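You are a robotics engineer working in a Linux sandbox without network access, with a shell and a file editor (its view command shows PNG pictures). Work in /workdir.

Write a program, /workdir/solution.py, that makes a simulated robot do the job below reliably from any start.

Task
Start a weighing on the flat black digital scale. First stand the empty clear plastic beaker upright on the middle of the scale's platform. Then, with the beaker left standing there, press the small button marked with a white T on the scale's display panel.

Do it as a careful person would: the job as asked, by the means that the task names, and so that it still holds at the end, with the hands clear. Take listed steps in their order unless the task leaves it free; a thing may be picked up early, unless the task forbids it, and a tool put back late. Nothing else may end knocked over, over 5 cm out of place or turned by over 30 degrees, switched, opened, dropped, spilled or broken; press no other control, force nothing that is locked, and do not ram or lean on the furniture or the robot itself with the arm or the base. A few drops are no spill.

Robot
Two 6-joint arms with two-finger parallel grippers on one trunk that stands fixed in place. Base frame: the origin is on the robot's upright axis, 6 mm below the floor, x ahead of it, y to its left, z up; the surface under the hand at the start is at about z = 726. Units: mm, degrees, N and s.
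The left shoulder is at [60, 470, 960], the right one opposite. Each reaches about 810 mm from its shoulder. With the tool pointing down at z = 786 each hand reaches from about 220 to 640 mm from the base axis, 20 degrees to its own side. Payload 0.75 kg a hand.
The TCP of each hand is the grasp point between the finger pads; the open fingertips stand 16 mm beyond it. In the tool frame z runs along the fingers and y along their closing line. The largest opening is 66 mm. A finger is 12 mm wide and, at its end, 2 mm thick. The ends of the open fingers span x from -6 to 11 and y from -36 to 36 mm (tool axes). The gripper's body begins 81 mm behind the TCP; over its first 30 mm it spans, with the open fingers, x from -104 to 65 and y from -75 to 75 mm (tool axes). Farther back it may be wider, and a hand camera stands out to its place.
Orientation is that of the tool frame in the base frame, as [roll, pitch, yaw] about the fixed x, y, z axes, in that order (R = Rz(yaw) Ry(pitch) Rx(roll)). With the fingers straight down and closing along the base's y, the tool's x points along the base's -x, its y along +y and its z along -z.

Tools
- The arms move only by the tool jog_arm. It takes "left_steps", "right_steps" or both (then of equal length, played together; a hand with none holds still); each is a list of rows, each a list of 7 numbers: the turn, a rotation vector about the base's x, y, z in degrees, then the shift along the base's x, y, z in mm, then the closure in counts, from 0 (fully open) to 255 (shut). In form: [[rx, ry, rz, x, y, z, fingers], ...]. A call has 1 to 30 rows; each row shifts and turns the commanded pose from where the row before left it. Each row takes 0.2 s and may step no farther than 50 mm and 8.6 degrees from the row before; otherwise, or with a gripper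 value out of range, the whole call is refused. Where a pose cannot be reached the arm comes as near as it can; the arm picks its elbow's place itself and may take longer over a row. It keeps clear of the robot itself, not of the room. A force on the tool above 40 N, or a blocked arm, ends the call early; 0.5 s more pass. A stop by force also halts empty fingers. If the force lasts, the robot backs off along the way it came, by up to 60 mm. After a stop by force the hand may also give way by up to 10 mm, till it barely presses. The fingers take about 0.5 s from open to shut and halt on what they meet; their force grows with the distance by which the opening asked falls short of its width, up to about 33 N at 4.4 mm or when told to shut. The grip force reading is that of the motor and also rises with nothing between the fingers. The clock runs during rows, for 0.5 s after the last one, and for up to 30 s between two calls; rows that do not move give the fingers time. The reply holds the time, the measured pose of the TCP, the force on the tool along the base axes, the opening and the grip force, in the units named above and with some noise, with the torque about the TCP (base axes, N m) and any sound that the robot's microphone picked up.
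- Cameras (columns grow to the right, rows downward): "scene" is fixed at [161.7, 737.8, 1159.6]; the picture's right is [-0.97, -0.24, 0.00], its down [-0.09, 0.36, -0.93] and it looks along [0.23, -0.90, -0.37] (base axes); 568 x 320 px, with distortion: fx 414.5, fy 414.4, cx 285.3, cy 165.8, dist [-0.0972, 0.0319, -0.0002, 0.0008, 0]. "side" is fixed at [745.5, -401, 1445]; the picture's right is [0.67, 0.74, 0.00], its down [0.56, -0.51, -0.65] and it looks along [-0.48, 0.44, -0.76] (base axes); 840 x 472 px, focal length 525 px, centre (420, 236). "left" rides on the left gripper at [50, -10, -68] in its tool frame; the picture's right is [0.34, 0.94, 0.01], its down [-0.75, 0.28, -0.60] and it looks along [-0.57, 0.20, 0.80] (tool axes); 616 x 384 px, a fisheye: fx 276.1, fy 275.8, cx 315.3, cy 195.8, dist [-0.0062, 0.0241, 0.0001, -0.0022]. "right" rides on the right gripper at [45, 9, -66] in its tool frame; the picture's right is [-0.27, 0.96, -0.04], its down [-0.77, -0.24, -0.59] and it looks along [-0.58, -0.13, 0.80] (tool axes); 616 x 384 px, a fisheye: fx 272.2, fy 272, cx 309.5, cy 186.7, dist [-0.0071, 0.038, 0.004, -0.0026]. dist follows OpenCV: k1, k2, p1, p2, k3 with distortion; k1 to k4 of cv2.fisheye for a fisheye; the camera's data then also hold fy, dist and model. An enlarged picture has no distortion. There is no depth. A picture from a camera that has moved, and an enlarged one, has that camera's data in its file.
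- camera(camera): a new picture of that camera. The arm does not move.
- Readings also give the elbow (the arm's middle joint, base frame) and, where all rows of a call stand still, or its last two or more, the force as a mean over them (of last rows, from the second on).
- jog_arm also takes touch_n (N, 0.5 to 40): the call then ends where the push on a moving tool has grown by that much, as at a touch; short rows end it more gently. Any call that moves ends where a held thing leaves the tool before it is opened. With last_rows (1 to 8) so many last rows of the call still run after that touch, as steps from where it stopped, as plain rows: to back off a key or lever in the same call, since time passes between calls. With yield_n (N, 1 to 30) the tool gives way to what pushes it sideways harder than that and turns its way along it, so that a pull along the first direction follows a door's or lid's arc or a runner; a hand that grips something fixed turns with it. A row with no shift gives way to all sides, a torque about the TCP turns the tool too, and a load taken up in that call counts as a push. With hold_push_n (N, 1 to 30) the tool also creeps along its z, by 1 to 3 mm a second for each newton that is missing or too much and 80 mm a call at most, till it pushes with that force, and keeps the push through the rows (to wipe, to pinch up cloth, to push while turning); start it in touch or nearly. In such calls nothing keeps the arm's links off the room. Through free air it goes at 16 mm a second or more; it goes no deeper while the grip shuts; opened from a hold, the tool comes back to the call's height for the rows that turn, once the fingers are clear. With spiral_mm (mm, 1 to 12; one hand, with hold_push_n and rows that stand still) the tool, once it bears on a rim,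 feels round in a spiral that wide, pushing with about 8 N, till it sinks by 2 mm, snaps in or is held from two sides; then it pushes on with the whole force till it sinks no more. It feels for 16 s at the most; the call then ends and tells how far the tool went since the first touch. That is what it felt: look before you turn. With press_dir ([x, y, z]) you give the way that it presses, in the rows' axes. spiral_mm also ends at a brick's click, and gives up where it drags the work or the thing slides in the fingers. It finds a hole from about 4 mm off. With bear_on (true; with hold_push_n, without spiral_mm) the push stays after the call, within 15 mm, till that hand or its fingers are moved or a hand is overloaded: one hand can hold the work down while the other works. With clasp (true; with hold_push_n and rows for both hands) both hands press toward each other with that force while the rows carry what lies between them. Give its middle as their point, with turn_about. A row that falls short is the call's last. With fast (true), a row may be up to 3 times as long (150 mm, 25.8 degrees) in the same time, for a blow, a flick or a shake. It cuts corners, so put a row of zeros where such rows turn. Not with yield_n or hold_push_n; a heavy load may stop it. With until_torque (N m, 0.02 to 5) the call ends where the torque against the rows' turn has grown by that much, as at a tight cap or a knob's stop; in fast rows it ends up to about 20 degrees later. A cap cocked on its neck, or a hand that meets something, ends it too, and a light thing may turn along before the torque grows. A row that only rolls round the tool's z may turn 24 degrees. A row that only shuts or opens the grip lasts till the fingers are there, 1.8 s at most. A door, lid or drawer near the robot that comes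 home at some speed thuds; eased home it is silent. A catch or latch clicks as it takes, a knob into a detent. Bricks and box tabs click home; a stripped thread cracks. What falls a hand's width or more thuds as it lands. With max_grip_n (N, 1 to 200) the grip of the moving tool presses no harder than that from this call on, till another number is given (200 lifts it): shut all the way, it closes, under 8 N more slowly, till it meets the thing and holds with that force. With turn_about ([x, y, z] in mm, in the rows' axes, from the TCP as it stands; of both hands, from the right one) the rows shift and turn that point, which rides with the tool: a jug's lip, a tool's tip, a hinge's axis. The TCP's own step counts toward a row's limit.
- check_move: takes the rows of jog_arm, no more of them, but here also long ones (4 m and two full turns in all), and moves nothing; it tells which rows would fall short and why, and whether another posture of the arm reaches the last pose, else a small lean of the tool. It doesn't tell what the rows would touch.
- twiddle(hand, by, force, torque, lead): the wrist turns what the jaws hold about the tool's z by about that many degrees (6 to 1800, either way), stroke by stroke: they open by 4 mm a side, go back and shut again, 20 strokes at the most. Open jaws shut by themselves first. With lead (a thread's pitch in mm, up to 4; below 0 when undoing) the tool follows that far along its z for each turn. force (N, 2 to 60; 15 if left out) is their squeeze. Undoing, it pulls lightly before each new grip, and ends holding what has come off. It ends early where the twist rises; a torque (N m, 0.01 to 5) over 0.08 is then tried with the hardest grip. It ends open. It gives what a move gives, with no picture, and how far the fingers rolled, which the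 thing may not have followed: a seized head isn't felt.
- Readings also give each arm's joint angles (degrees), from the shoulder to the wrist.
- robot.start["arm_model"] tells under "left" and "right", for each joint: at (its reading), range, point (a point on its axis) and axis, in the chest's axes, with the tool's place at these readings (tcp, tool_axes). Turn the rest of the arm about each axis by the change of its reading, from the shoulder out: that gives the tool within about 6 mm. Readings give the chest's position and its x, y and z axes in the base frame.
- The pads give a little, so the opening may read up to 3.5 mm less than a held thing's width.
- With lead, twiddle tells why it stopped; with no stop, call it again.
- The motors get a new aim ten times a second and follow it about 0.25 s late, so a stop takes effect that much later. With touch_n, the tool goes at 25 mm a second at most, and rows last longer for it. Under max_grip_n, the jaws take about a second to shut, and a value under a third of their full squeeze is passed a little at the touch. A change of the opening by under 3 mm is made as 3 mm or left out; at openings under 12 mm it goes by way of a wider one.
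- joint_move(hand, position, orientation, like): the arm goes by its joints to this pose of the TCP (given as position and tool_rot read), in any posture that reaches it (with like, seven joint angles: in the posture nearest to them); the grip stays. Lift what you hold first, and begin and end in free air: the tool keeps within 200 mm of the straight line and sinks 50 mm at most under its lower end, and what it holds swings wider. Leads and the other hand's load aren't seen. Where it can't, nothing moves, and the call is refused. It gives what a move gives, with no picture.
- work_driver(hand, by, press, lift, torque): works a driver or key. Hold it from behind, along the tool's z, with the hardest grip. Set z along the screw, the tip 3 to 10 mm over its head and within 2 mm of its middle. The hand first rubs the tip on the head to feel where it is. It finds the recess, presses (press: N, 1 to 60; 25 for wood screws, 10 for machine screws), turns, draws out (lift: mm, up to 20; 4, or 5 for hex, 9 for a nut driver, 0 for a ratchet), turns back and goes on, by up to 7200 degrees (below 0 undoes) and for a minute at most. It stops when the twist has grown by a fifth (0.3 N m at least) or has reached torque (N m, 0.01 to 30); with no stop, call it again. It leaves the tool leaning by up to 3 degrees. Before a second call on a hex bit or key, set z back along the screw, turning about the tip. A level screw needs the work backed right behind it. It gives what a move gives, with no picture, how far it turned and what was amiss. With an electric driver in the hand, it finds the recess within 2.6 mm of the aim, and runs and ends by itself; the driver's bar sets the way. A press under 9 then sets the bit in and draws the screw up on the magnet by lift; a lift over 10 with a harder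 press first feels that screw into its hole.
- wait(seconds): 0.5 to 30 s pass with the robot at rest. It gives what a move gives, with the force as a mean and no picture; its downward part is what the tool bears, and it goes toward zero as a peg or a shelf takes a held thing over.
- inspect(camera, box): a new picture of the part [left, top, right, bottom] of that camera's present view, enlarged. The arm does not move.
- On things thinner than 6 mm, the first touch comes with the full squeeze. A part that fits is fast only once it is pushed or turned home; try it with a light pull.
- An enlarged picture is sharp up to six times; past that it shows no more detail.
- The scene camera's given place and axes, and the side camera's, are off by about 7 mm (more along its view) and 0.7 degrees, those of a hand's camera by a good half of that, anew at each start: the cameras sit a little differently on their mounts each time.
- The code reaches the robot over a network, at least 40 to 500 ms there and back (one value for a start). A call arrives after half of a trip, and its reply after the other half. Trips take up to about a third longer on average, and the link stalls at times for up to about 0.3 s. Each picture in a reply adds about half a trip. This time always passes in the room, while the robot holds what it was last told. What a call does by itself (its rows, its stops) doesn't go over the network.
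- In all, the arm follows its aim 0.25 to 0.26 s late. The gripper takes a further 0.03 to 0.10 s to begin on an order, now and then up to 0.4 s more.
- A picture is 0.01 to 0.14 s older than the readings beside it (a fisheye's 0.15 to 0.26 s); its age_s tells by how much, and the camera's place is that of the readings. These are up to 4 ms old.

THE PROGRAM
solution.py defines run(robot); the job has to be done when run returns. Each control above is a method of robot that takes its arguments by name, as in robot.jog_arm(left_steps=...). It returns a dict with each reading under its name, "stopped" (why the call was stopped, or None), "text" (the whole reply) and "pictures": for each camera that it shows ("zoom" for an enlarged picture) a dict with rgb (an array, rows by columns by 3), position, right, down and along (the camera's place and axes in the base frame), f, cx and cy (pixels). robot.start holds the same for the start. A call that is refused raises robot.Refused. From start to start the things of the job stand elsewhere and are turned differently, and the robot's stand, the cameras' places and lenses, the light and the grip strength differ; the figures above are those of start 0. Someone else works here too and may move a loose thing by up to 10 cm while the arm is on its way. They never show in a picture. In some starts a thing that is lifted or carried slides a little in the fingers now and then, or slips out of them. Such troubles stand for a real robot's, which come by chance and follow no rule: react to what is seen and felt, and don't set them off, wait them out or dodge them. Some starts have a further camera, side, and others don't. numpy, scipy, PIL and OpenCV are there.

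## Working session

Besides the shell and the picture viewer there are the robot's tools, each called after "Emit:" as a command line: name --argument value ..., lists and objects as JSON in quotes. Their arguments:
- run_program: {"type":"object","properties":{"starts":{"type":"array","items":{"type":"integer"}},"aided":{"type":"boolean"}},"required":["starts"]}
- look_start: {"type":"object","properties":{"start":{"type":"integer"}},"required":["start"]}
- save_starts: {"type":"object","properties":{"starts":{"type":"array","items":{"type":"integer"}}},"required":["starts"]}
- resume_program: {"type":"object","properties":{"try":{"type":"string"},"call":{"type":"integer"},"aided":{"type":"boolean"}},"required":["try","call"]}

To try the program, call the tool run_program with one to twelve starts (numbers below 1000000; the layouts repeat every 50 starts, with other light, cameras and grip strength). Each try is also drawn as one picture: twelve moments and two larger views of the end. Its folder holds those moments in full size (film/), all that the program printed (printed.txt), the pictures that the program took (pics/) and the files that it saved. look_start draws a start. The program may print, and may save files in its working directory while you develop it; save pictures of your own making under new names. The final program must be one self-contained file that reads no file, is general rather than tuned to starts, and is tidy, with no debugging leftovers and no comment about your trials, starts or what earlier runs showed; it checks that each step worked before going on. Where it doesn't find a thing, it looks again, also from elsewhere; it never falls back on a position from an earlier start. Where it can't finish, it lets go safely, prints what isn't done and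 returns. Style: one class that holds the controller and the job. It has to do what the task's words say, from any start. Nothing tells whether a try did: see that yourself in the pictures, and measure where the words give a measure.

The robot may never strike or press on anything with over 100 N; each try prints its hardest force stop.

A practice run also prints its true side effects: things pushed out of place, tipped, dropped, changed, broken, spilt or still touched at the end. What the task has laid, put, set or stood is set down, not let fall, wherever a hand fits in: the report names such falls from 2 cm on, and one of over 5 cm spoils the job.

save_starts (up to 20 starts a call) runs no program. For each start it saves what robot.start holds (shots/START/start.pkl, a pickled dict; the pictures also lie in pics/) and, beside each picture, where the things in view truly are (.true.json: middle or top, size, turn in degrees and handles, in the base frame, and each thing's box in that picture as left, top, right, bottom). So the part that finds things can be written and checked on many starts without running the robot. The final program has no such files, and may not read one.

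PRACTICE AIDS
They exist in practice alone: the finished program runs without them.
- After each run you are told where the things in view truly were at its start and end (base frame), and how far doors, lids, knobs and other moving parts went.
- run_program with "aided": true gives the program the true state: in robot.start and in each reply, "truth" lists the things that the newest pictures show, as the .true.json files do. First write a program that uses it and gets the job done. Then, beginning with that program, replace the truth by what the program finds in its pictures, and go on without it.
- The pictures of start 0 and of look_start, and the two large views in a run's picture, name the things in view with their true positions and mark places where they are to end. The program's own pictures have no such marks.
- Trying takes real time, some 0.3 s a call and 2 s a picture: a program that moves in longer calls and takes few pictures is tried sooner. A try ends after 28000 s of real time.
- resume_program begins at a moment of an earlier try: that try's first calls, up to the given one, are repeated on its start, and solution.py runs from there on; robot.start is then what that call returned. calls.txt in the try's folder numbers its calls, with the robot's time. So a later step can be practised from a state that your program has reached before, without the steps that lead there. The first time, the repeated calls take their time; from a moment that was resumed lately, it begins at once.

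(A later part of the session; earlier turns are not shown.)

Emit:
run_program --starts '[69,85,56]' --aided true

```text
start 69: the program ran to its end; ended at 134 s after 62 calls; force stops 0; side effects: beaker tipped; picture: runs/013_start69/film.png
truly, at the start (base frame, mm): plastic beaker middle [430.0, 196.0, 767.0], turned 144.0 degrees; kitchen scale pan top [491.0, -68.0, 738.0], turned -104.0 degrees; kitchen scale tare button middle [377.0, -96.0, 740.0], slid to -0.0 (shut 0.0, open 2.0); tablet strip middle [605.0, 305.0, 734.0], turned -105.0 degrees; plaster pack middle [595.0, 309.0, 726.0], turned -106.0 degrees; kitchen scale middle [474.0, -64.0, 729.0], turned -104.0 degrees; tube cap middle [697.0, 317.0, 731.0], turned 6.0 degrees; ointment tube middle [693.0, 356.0, 726.0], turned 6.0 degrees; antiseptic bottle middle [635.0, 489.0, 736.0], turned 0.0 degrees; crepe bandage middle [745.0, 365.0, 742.0]; sponge middle [520.0, -504.0, 735.0]; bottle cap middle [635.0, 532.0, 736.0], turned 0.0 degrees; first-aid box middle [717.0, 489.0, 757.0], turned -90.0 degrees; cut tablet strip middle [667.0, 518.0, 726.0], turned -90.0 degrees; short tablet strip middle [655.0, 547.0, 739.0], turned 90.0 degrees
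truly, at the end (base frame, mm): plastic beaker middle [466.0, 295.0, 751.0], turned -177.0 degrees; kitchen scale pan top [491.0, -68.0, 738.0], turned -104.0 degrees; kitchen scale tare button middle [377.0, -96.0, 740.0], slid to -0.0 (shut 0.0, open 2.0); plaster pack middle [595.0, 309.0, 726.0], turned -106.0 degrees; tablet strip middle [605.0, 305.0, 734.0], turned -105.0 degrees; antiseptic bottle middle [635.0, 489.0, 736.0], turned 0.0 degrees; ointment tube middle [693.0, 356.0, 726.0], turned 6.0 degrees; tube cap middle [697.0, 317.0, 731.0], turned 6.0 degrees; bottle cap middle [635.0, 532.0, 736.0], turned 0.0 degrees; cut tablet strip middle [667.0, 518.0, 726.0], turned -90.0 degrees; short tablet strip middle [655.0, 547.0, 739.0], turned 90.0 degrees; first-aid box middle [717.0, 489.0, 757.0], turned -90.0 degrees; crepe bandage middle [745.0, 365.0, 742.0]; tablet strip middle [603.0, 605.0, 723.0], turned 4.0 degrees; sponge middle [520.0, -504.0, 735.0]; antiseptic bottle middle [747.0, 523.0, 739.0], turned -89.0 degrees
truly, parts that move: kitchen scale tare button slides from 0 (shut) to 2 (open) mm: -0 at the start, -0 to -0 on the way, -0 at the end; thermometer button slides from 0 (shut) to 1 (open) mm: -0 at the start, -0 to -0 on the way, -0 at the end
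Setback: the lying beaker does not show under the hand
Setback: the lying beaker does not show under the hand
Setback: the lying beaker does not show under the hand
psi 100 [466 295 751]t86 l96 [466 295 751]t86 l96 [466 295 751]t86 l96 end [466 295 751]t86

start 85: the program ran to its end; ended at 111 s after 45 calls; force stops 0; side effects: beaker tipped; picture: runs/013_start85/film.png
truly, at the start (base frame, mm): plastic beaker middle [439.0, 185.0, 757.0], turned -98.0 degrees; kitchen scale pan top [475.0, -81.0, 729.0], turned -106.0 degrees; kitchen scale tare button middle [360.0, -105.0, 730.0], slid to -0.0 (shut 0.0, open 2.0); kitchen scale middle [458.0, -76.0, 720.0], turned -106.0 degrees; tablet strip middle [581.0, 293.0, 724.0], turned -124.0 degrees; plaster pack middle [573.0, 300.0, 716.0], turned -124.0 degrees; tube cap middle [671.0, 296.0, 722.0], turned 8.0 degrees; ointment tube middle [666.0, 335.0, 717.0], turned 8.0 degrees; antiseptic bottle middle [603.0, 467.0, 726.0], turned 2.0 degrees; crepe bandage middle [717.0, 347.0, 732.0]
truly, at the end (base frame, mm): plastic beaker middle [428.0, 249.0, 742.0], turned -147.0 degrees; kitchen scale pan top [475.0, -81.0, 729.0], turned -106.0 degrees; kitchen scale tare button middle [360.0, -105.0, 730.0], slid to -0.0 (shut 0.0, open 2.0); plaster pack middle [573.0, 300.0, 716.0], turned -124.0 degrees; tablet strip middle [581.0, 293.0, 724.0], turned -124.0 degrees; antiseptic bottle middle [603.0, 467.0, 726.0], turned 2.0 degrees; ointment tube middle [666.0, 335.0, 717.0], turned 8.0 degrees; tube cap middle [671.0, 296.0, 722.0], turned 8.0 degrees; bottle cap middle [601.0, 510.0, 726.0], turned 2.0 degrees; cut tablet strip middle [634.0, 497.0, 716.0], turned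 -88.0 degrees; short tablet strip middle [621.0, 525.0, 730.0], turned 92.0 degrees; sponge middle [493.0, -535.0, 725.0]; tablet strip middle [567.0, 581.0, 713.0], turned 6.0 degrees; first-aid box middle [685.0, 469.0, 748.0], turned -88.0 degrees; crepe bandage middle [717.0, 347.0, 732.0]; antiseptic bottle middle [714.0, 504.0, 729.0], turned -87.0 degrees
truly, parts that move: kitchen scale tare button slides from 0 (shut) to 2 (open) mm: -0 at the start, -0 to -0 on the way, -0 at the end
Setback: the lying beaker does not show under the hand
Setback: the lying beaker does not show under the hand
Setback: the lying beaker does not show under the hand
psi 100 [428 249 742]t86 l105 [428 249 742]t86 l105 [428 249 742]t86 l105 end [428 249 742]t86

start 56: the program ran to its end; ended at 375 s after 219 calls; force stops 0; side effects: none; picture: runs/013_start56/film.png
truly, at the start (base frame, mm): plastic beaker middle [436.0, 178.0, 757.0], turned -150.0 degrees; kitchen scale pan top [492.0, -59.0, 729.0], turned -91.0 degrees; kitchen scale tare button middle [386.0, -112.0, 730.0], slid to -0.0 (shut 0.0, open 2.0); kitchen scale middle [474.0, -59.0, 720.0], turned -91.0 degrees; plaster pack middle [597.0, 340.0, 717.0], turned -85.0 degrees
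truly, at the end (base frame, mm): plastic beaker middle [445.0, 152.0, 757.0], turned -12.0 degrees; kitchen scale pan top [492.0, -59.0, 729.0], turned -91.0 degrees; kitchen scale tare button middle [386.0, -112.0, 730.0], slid to -0.0 (shut 0.0, open 2.0); kitchen scale middle [474.0, -59.0, 720.0], turned -91.0 degrees; plaster pack middle [597.0, 340.0, 717.0], turned -85.0 degrees; tablet strip middle [607.0, 340.0, 725.0], turned -85.0 degrees; sponge middle [506.0, -494.0, 725.0]; tube cap middle [673.0, 331.0, 722.0], turned 11.0 degrees; ointment tube middle [665.0, 370.0, 717.0], turned 11.0 degrees; digital thermometer middle [567.0, -597.0, 716.0], turned -85.0 degrees; crepe bandage middle [716.0, 384.0, 733.0]; antiseptic bottle middle [595.0, 498.0, 727.0], turned 6.0 degrees; medicine spoon middle [651.0, 450.0, 718.0], turned -83.0 degrees; thermometer button middle [620.0, -593.0, 721.0], slid to -0.0 (shut 0.0, open 1.0)
truly, parts that move: kitchen scale tare button slides from 0 (shut) to 2 (open) mm: -0 at the start, -0 to -0 on the way, -0 at the end; thermometer button slides from 0 (shut) to 1 (open) mm: -0 at the start, -0 to -0 on the way, -0 at the end
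psi 100 [414 242 742]t86 l101 [343  93 757]t0 end [343  93 757]t0
psi 190 [387 146 742]t86 l184 [347  88 757]t0 end [347  88 757]t0
psi 340 [485 124 757]t0 end [485 124 757]t0
psi 140 [402 203 742]t86 l126 [347  89 757]t0 end [347  89 757]t0
```

```bash
cd /workdir && wc -l vis.py job.py wrap.py && cat vis.py
```

```text
  437 vis.py
  565 job.py
   49 wrap.py
 1051 total
"""Stand the plastic beaker on the scale's platform, then press the tare button."""
from types import SimpleNamespace

import cv2
import numpy as np
from scipy import ndimage
from scipy.spatial.transform import Rotation

UP = np.array([0.0, 0.0, 1.0])
COUNTER_GUESS = 726.0  # nominal height, only to begin the first search

# The scale in its own frame: origin in the middle of its top, y away from the display.
SCALE_HALF = np.array([85.0, 110.0])
SCALE_CORNER = 20.0
SCALE_HEIGHT = 18.0
DISPLAY = np.array([0.0, -87.6, 0.0])
DISPLAY_HALF = np.array([30.5, 12.4])
BUTTON = np.array([55.0, -86.3, 2.6])
PLATFORM = np.array([0.0, 18.0, 0.0])

# The beaker in its own frame: origin in the middle of its rim, z up.
RIM_RADIUS = 33.0
RIM_HEIGHT = 91.0
FOOT_RADIUS = 27.0
FLOOR_DEPTH = 89.0
MIDDLE = np.array([0.0, 0.0, -50.0])
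LYING = 86.0  # its tilt when it lies on its side

# The arms. TIP is the middle of the fingertips in the tool frame.
SIDES = {"left": 1.0, "right": -1.0}
JOINTS = [0, 1, 3, 4, 5, 6]
TIP = np.array([4.0, 0.0, 16.0])
HAND_LENGTH = 200.0
STRETCH = 578.0
OPEN = 66.0

# The pinch on the beaker's wall: leans of the tool, opening, depth under the rim and squeeze.
LEANS = (35.0, 42.0, 50.0)
STRADDLE = 36.0
PINCH_DEPTH = 16.0
SQUEEZE = 20.0
CLEARANCE = 22.0  # of the carried beaker over the scale's top

# How far a guess of the scale's pose may be off (degrees, then mm): at first sight, and once seen.
UNKNOWN = (3, 3, 30, 50, 50, 50)
TRACKED = (1, 1, 10, 30, 30, 4)


def unit(v):
    return v / np.linalg.norm(v, axis=-1, keepdims=True)


def turn(degrees):
    """Rotation matrix of a rotation vector given in degrees."""
    return Rotation.from_rotvec(np.asarray(degrees, float), degrees=True).as_matrix()


def frame(rotation, origin):
    pose = np.eye(4)
    pose[:3, :3], pose[:3, 3] = rotation, origin
    return pose


def apply(pose, points):
    return np.asarray(points, float) @ pose[:3, :3].T + pose[:3, 3]


def moved(pose, step):
    """A pose after a step: a rotation vector about its origin, then a shift, both in base axes."""
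    return frame(turn(step[:3]) @ pose[:3, :3], pose[:3, 3] + step[3:])


def difference(pose, start):
    """The step that takes start to pose."""
    spin = Rotation.from_matrix(pose[:3, :3] @ start[:3, :3].T).as_rotvec(degrees=True)
    return np.r_[spin, pose[:3, 3] - start[:3, 3]]


def raised(pose, height):
    return frame(pose[:3, :3], pose[:3, 3] + height * UP)


def swing(a, b):
    """Rotation vector, in degrees, of the shortest turn from direction a to direction b."""
    axis = np.cross(a, b)
    sine = np.linalg.norm(axis)
    return axis / max(sine, 1e-9) * np.degrees(np.arctan2(sine, a @ b))


def trace(corners, step):
    """Rows of [point, tangent] along a polyline that has its bright side on the left."""
    corners = np.asarray(corners, float)
    rows = []
    for a, b in zip(corners[:-1], corners[1:]):
        count = max(1, round(np.linalg.norm(b - a) / step))
        rows += [np.r_[a + (b - a) * (i + 0.5) / count, unit(b - a)] for i in range(count)]
    return np.array(rows)


def ring(radius, height, count):
    a = np.linspace(0, 2 * np.pi, count, endpoint=False)
    return np.c_[radius * np.cos(a), radius * np.sin(a), np.full(count, height),
                 -np.sin(a), np.cos(a), np.zeros(count)]


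def scale_outline():
    corners = []
    for quarter, signs in enumerate([(1, 1), (1, -1), (-1, -1), (-1, 1)]):
        for a in np.radians(np.linspace(90, 0, 4) - 90 * quarter):
            xy = (SCALE_HALF - SCALE_CORNER) * signs + SCALE_CORNER * np.array([np.cos(a), np.sin(a)])
            corners.append([*xy, -1.5])
    return trace(corners + corners[:1], 6.0)


def display_outline():
    signs = [(-1, -1), (1, -1), (1, 1), (-1, 1), (-1, -1)]
    return trace([DISPLAY + np.r_[DISPLAY_HALF * s, 0] for s in signs], 4.0)


def finger_outline(width):
    """Silhouette of both fingers near their tips, in the tool frame."""
    side = np.array([[12.5, 11.1, -4], [9.2, 0, 16], [-1.2, 0, 16], [-8.0, 1.8, -4]]) + [0, width / 2, 0]
    return np.vstack([trace(side * [1, -1, 1], 1.5), trace(side[::-1], 1.5)])


SCALE_EDGES = scale_outline()
DISPLAY_EDGES = display_outline()
RIM = ring(RIM_RADIUS, 0.0, 90)
ENDS = np.array([ring(RIM_RADIUS, 0.0, 48), ring(FOOT_RADIUS, -FLOOR_DEPTH, 48)])


def project(view, points):
    """Pixels at which base-frame points show in a view."""
    lens = view.lens
    x, y, z = np.moveaxis((np.asarray(points, float) - view.pose[:3, 3]) @ view.pose[:3, :3], -1, 0)
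    k = lens.get("dist")
    if lens.get("model") == "fisheye":
        r = np.hypot(x, y) + 1e-9
        t = np.minimum(np.arctan2(r, z), 1.6)
        gain = t * np.polyval([k[3], k[2], k[1], k[0], 1], t * t) / r
        u, v = x * gain, y * gain
    else:
        u, v = x / np.maximum(z, 1.0), y / np.maximum(z, 1.0)
        if k is not None:
            r2 = u * u + v * v
            gain = np.polyval([k[4], k[1], k[0], 1], r2)
            u, v = (u * gain + 2 * k[2] * u * v + k[3] * (r2 + 2 * u * u),
                    v * gain + 2 * k[3] * u * v + k[2] * (r2 + 2 * v * v))
    return np.stack([lens["cx"] + lens["f"] * u, lens["cy"] + lens.get("fy", lens["f"]) * v], -1)


def sample(image, pixels):
    grid = np.clip(pixels, -9, 9999).astype(np.float32).reshape(len(pixels), -1, 2)
    return cv2.remap(image, grid, None, cv2.INTER_LINEAR).reshape(pixels.shape[:-1])


def make_view(picture):
    """A picture with its camera's pose and a mask of the pixels that show the room."""
    u, _, vt = np.linalg.svd(np.array([picture["right"], picture["down"], picture["along"]], float).T)
    rgb = np.asarray(picture["rgb"], np.float32)
    rows, columns = np.indices(rgb.shape[:2])
    free = np.ones(rgb.shape[:2], np.float32)
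    if picture.get("model") == "fisheye":
        radius = np.hypot(columns - picture["cx"], rows - picture["cy"])
        black = cv2.blur(rgb.max(2), (5, 5)) < 9
        free[ndimage.binary_dilation(black & (radius > 0.46 * rgb.shape[1]), iterations=7)] = 0
    free[:3] = free[-3:] = free[:, :3] = free[:, -3:] = 0
    return SimpleNamespace(lens=picture, pose=frame(u @ vt, picture["position"]),
                           grey=rgb.mean(2), blue=rgb @ np.float32([0, 0.25, 0.75]), free=free)


def mask_fingers(view, tool, width, margin):
    """Strike the fingers, as a chain of boxes from tip to root, from the view's mask."""
    sections = [(16, -1.2, 9.2, 0, 0.5), (-18, -13, 15, 3, 19), (-28, -16, 24, 4, 24),
                (-40, -20, 28, 5, 28), (-70, -30, 28, 5, 34)]
    for side in (-1, 1):
        boxes = [[(x, side * (width / 2 + y), z) for x in np.linspace(x0, x1, 3) for y in (y0, y1)]
                 for z, x0, x1, y0, y1 in sections]
        for near, far in zip(boxes[:-1], boxes[1:]):
            hull = cv2.convexHull(project(view, apply(tool, near + far)).astype(np.int32))
            cv2.fillConvexPoly(view.free, hull, 0)
            cv2.polylines(view.free, [hull], True, 0, 2 * margin)


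def image_normals(view, pose, model):
    pixels = project(view, apply(pose, model[:, :3]))
    tangents = unit(project(view, apply(pose, model[:, :3] + 0.5 * model[:, 3:])) - pixels + 1e-9)
    return pixels, tangents[:, ::-1] * [1, -1]


def seek(view, pose, model, reach, line):
    """Look across each model point for a dark-to-bright edge, or for a bright line that wide.

    Returns the pixels found, the directions searched, and which points were in view and found.
    """
    pixels, normals = image_normals(view, pose, model)
    sigma = 1.0
    if line:
        distance = np.linalg.norm(pose[:3, 3] - view.pose[:3, 3])
        sigma = float(np.clip(0.45 * line * view.lens["f"] / distance, 1.0, 5.0))
    steps = np.arange(-round(2 * reach + 6 * sigma), round(2 * reach + 6 * sigma) + 1) / 2
    across = pixels[:, None] + steps[None, :, None] * normals[:, None]
    along = (normals[:, ::-1] * [1, -1])[:, None]
    profile = np.mean([sample(view.blue if line else view.grey, across + k * sigma * along)
                       for k in (-1, 0, 1)], 0)
    smooth = ndimage.gaussian_filter1d(profile, 2 * sigma, axis=1)
    if line:
        flank = round(3 * sigma)
        fine = ndimage.gaussian_filter1d(profile, sigma, axis=1)
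        strength = (fine - np.maximum(np.roll(fine, flank, 1), np.roll(fine, -flank, 1))) / (smooth + 10)
        response = -ndimage.gaussian_filter1d(profile, 2 * sigma, axis=1, order=2)
        least = 0.025
    else:
        response = ndimage.gaussian_filter1d(profile, 2 * sigma, axis=1, order=1)
        strength = 5 * response / (smooth + 10)
        least = 0.12
    peaks = (response >= np.roll(response, 1, 1)) & (response > np.roll(response, -1, 1))
    peaks &= (np.abs(steps) <= reach) & (strength > least) & (sample(view.free, across) > 0.99)
    merit = np.where(peaks, strength * (1 - 0.5 * (steps / reach) ** 2), 0)
    index, best = np.arange(len(model)), np.clip(merit.argmax(1), 1, len(steps) - 2)
    before, at, after = (response[index, best + k] for k in (-1, 0, 1))
    offset = steps[best] + np.clip(0.25 * (after - before) / np.maximum(2 * at - before - after, 1e-6), -0.3, 0.3)
    visible = sample(view.free, pixels) > 0.99
    return pixels + offset[:, None] * normals, normals, visible, visible & (merit[index, best] > 0)


def fit(view, guess, model, reaches, doubt, line=0.0):
    """Refine a model's pose in a view, searching as many pixels wide as each of reaches says.

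    doubt tells how far off the guess may be: three angles, then three lengths.
    """
    pose = guess.copy()

    def errors(trial):
        gaps = ((project(view, apply(trial, model[found, :3])) - targets[found]) * normals[found]).sum(1)
        return np.r_[gaps, difference(trial, guess) / doubt]

    for reach in reaches:
        targets, normals, _, found = seek(view, pose, model, reach, line)
        for _ in range(3):
            error = errors(pose)
            slopes = np.array([errors(moved(pose, step)) - error for step in 0.01 * np.eye(6)]).T / 0.01
            weight = np.ones(len(error))
            weight[:-6] = 0.7 / np.sqrt(1 + (error[:-6] / (0.25 * reach)) ** 2)
            pose = moved(pose, np.linalg.lstsq(slopes * weight[:, None], -error * weight, rcond=None)[0])
    targets, normals, visible, found = seek(view, pose, model, reaches[-1], line)
    return SimpleNamespace(pose=pose, model=model, visible=visible, found=found, seen=found.mean(),
                           match=found.sum() / max(visible.sum(), 1))


def plan_view(view, image, height, centre, span, step):
    """The picture laid out on a level plane; also the plane's points and which of them show."""
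    axis = np.arange(-span, span, step)
    x, y = np.meshgrid(centre[0] + axis, centre[1] + axis)
    points = np.stack([x, y, np.full_like(x, height)], -1)
    pixels = project(view, points)
    return np.log(sample(image, pixels) + 10), points, sample(view.free, pixels) > 0.99


def correlate(maps, offsets, weights):
    """Sum of each map under a sparse template with its column of weights."""
    half = int(np.abs(offsets).max()) + 2
    cells = np.round(offsets).astype(int) + half
    total = 0
    for layer, weight in zip(maps, weights.T):
        kernel = np.zeros((2 * half + 1, 2 * half + 1), np.float32)
        np.add.at(kernel, (cells[:, 1], cells[:, 0]), weight / len(cells))
        total = total + cv2.filter2D(layer.astype(np.float32), -1, kernel, borderType=cv2.BORDER_CONSTANT)
    return total


def best_cells(scores, count, apart):
    """(layer, row, column) of the highest separate peaks in a stack of score maps."""
    top = scores.max(0)
    rows, columns = np.nonzero((top == ndimage.maximum_filter(top, apart)) & (top > 0.5 * top.max()))
    order = np.argsort(-top[rows, columns])[:count]
    return [(scores[:, r, c].argmax(), r, c) for r, c in zip(rows[order], columns[order])]


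def best_fit(fits):
    return max(filter(None, fits), key=lambda result: result.match * result.seen, default=None)


def fit_scale(view, guess, doubt):
    """The scale near a guess, or None. Edges whose side wall faces the camera are left out."""
    eye = apply(np.linalg.inv(guess), view.pose[:3, 3])
    facing = (unit(eye - SCALE_EDGES[:, :3]) * np.cross(UP, SCALE_EDGES[:, 3:])).sum(1)
    model = np.vstack([DISPLAY_EDGES, SCALE_EDGES[facing < 0.3]])
    slack = 1.8 * view.lens["f"] / max(eye[2], 80)
    result = fit(view, guess, model, np.maximum((20, 14, 9, 6, 4, 3, 2), slack), doubt)
    count = len(DISPLAY_EDGES)
    result.display = result.found[:count].mean()
    tangents = model[result.found, 3:5]
    pinned = np.linalg.eigvalsh(tangents.T @ tangents)[0] > 6
    agrees = result.match > 0.8 and result.visible[:count].mean() - result.display < 0.3
    return result if pinned and agrees else None


def find_scale(view, height, heading=None):
    """Search a view for the scale, whose top is at about that height.

    Its display must show, unless a rough heading tells which way round it lies.
    """
    level, points, shown = plan_view(view, view.grey, height, view.pose[:2, 3], 450, 3.0)
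    gy, gx = np.gradient(cv2.GaussianBlur(level, (0, 0), 0.8))
    soft = ndimage.binary_erosion(shown, iterations=2) / np.sqrt(gx * gx + gy * gy + 0.08 ** 2)
    maps = [cv2.GaussianBlur(g * soft, (0, 0), 1.2) for g in (gx, gy)]
    model = np.vstack([SCALE_EDGES, DISPLAY_EDGES])
    yaws = np.arange(0, 360, 5) if heading is None else heading + np.arange(-40, 41, 4)
    turns = [turn(yaw * UP) for yaw in yaws]
    scores = np.array([correlate(maps, (model[:, :3] @ r.T)[:, :2] / 3.0, np.cross(UP, model[:, 3:] @ r.T))
                       for r in turns])
    doubt = UNKNOWN if heading is None else TRACKED
    fits = [fit_scale(view, frame(turns[k], points[r, c]), doubt) for k, r, c in best_cells(scores, 4, 7)]
    return best_fit(f for f in fits if f and (f.display > 0.6 or heading is not None))


def fit_rim(view, guess, sway):
    """The beaker's rim near a guess whose axis is good to sway degrees, or None."""
    result = fit(view, guess, RIM, (8, 6, 4, 3, 2), (sway, sway, sway, 50, 50, 50), line=2.6)
    return result if result.match > 0.82 and result.seen > 0.35 else None


def ridges(level, shown):
    """Three maps that tell how much a bright line runs through each pixel; see ridge_weights."""
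    gy, gx = np.gradient(cv2.GaussianBlur(level, (0, 0), 1.5))
    (gxy, gxx), gyy = np.gradient(gx), np.gradient(gy, axis=0)
    soft = (ndimage.binary_erosion(shown, iterations=3) & (gxx + gyy < 0)) / np.sqrt(
        gxx ** 2 + 2 * gxy ** 2 + gyy ** 2 + 0.5 * (gx ** 2 + gy ** 2) + 0.006 ** 2)
    return [-g * soft for g in (gxx, gxy, gyy)]


def ridge_weights(x, y):
    """Weights of the ridge maps for a line with the normal (x, y)."""
    return np.array([x * x - 0.4, 2 * x * y, y * y - 0.4])


def find_rim(view, height, sway):
    """Search a view for the beaker's rim, a bright ring at about that height."""
    eye = view.pose[:3, 3]
    level, points, shown = plan_view(view, view.blue, height, eye, min(1.5 * abs(eye[2] - height) + 40, 360), 1.0)
    maps, circle = ridges(level, shown), ring(1.0, 0.0, 160)[:, :2]
    sizes = np.arange(0.8, 1.24, 0.025)
    scores = np.array([correlate(maps, circle * RIM_RADIUS * size, ridge_weights(*circle.T).T) for size in sizes])
    fits = [fit_rim(view, frame(np.eye(3), eye + (points[r, c] - eye) / sizes[k]), sway)
            for k, r, c in best_cells(scores, 4, 9)]
    return best_fit(f for f in fits if f and abs(f.pose[2, 3] - height) < 45)


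def without_rim(view, rim):
    """The view's mask less the rim, the one part of the beaker that can't be seen through."""
    band = 5 + 4 * view.lens["f"] / np.linalg.norm(rim[:3, 3] - view.pose[:3, 3])
    circle = project(view, apply(rim, RIM[:, :3])).round().astype(np.int32)
    return cv2.polylines(view.free.copy(), [circle], True, 0, int(band))


def beaker_axis(view, rim):
    """The beaker's axis, from where the ring of its floor shows under the rim, or None."""
    gy, gx = np.gradient(cv2.GaussianBlur(np.log(view.blue + 10), (0, 0), 1.0))
    soft = without_rim(view, rim) / (gx * gx + gy * gy + 0.012 ** 2)
    straight, slanted = (cv2.GaussianBlur(g * soft, (0, 0), 1.2) for g in (gx * gx - gy * gy, 2 * gx * gy))
    steps = np.arange(-30, 30.1, 0.75)
    axes = unit(np.stack(np.meshgrid(steps, steps, [FLOOR_DEPTH]), -1).reshape(-1, 3))
    circle = ring(FOOT_RADIUS, 0.0, 48)[:, :3]
    floors = circle - (axes @ circle.T)[..., None] * UP - FLOOR_DEPTH * axes[:, None]
    pixels = project(view, apply(rim, floors))
    ny, nx = np.moveaxis(unit(np.roll(pixels, 1, 1) - np.roll(pixels, -1, 1)) * [1, -1], -1, 0)
    scores = (sample(straight, pixels) * (nx * nx - ny * ny) + sample(slanted, pixels) * 2 * nx * ny).mean(1)
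    rivals = scores[axes @ axes[scores.argmax()] < np.cos(np.radians(3.5))]
    clear = scores.max() > 0.12 and scores.max() > 1.3 * rivals.max()
    return rim[:3, :3] @ axes[scores.argmax()] if clear else None


def find_beaker(view, height, sway=3.0):
    """The beaker whose rim is at about that height, or None; aligned tells if its axis was seen."""
    result = find_rim(view, height, sway)
    aligned = False
    for _ in range(2):
        axis = result and beaker_axis(view, result.pose)
        better = axis is not None and fit_rim(view, frame(turn(swing(UP, axis)), result.pose[:3, 3]), 0.2)
        if not better:
            break
        result, aligned = better, True
    if result:
        result.aligned = aligned
    return result


def ends_score(view, maps, rotation, middles):
    """How well the rings of rim and floor both show, for a beaker so turned at each of these places."""
    pixels = project(view, middles.reshape(-1, 1, 1, 3) + (ENDS[:, ::2, :3] - MIDDLE) @ rotation.T)
    y, x = np.moveaxis(unit(np.roll(pixels, 1, 2) - np.roll(pixels, -1, 2) + 1e-9) * [1, -1], -1, 0)
    rings = sum(sample(layer, pixels) * weight for layer, weight in zip(maps, ridge_weights(x, y))).mean(2)
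    return np.sqrt(np.maximum(rings, 0).prod(1)).reshape(middles.shape[:-1])


def find_lying_beaker(view, near, span):
    """The pose of the beaker on its side, with its middle within span of near; or None."""
    maps = ridges(np.log(view.blue + 10), view.free > 0)
    blurred = [cv2.GaussianBlur(layer, (0, 0), 1.5) for layer in maps]
    points = plan_view(view, view.blue, near[2], near, span, 4.0)[1]
    turns = [turn(yaw * UP) @ turn([0, LYING, 0]) for yaw in range(0, 360, 8)]
    fits = []
    for k, r, c in best_cells(np.array([ends_score(view, blurred, t, points) for t in turns]), 4, 3):
        for rotation in (turns[k], turn(180 * UP) @ turns[k]):
            guess = frame(rotation, points[r, c] - rotation @ MIDDLE)
            result = fit(view, guess, np.vstack(ENDS), (8, 6, 4, 3, 2), (3, 3, 10, 20, 20, 4), line=2.6)
            result.score = ends_score(view, maps, result.pose[:3, :3], apply(result.pose, MIDDLE))
            fits.append(result)
    best = max(fits, key=lambda result: result.score, default=None)
    return best.pose if best and best.score > 0.19 and best.match > 0.45 else None


def shows_zero(view, scale):
    """Whether the display's figure is a lone 0; None where it can't be read."""
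    x, y = np.meshgrid(np.arange(-28, 28.1, 0.5), np.arange(-4, 9.1, 0.5))
    pixels = project(view, apply(scale, DISPLAY + np.stack([x, y, 0 * x], -1)))
    face = sample(view.grey, pixels)
    ink = face < 0.7 * np.percentile(face, 80)
    columns = np.flatnonzero(ink.mean(0) > 0.08)
    if len(columns) < 12 or sample(view.free, pixels).mean() < 0.98:
        return None
    hollow = not ink[8:-8, columns[0] + 10].any()
    return bool(hollow and 25 < np.ptp(x[0, columns]) < 35)


def fit_fingers(view, tool, width):
    """Where the tool truly is in a hand camera's view, from the fingertips' silhouette."""
    model = finger_outline(width)
    level = cv2.GaussianBlur(np.log(view.grey + 10), (0, 0), 1.5)
    _, normals = image_normals(view, tool, model)
    axis = np.arange(-12, 12.1, 1.5)
    shifts = np.stack(np.meshgrid(axis, axis, axis), -1).reshape(-1, 3)
    pixels = project(view, apply(tool, model[None, :, :3] + shifts[:, None]))
    contrast = sample(level, pixels + 3 * normals) - sample(level, pixels - 3 * normals)
    guess = tool @ frame(np.eye(3), shifts[np.tanh(contrast / 0.6).mean(1).argmax()])
    return fit(view, guess, model, (5, 4, 3, 2), (0.3, 0.3, 0.3, 20, 20, 20))
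```

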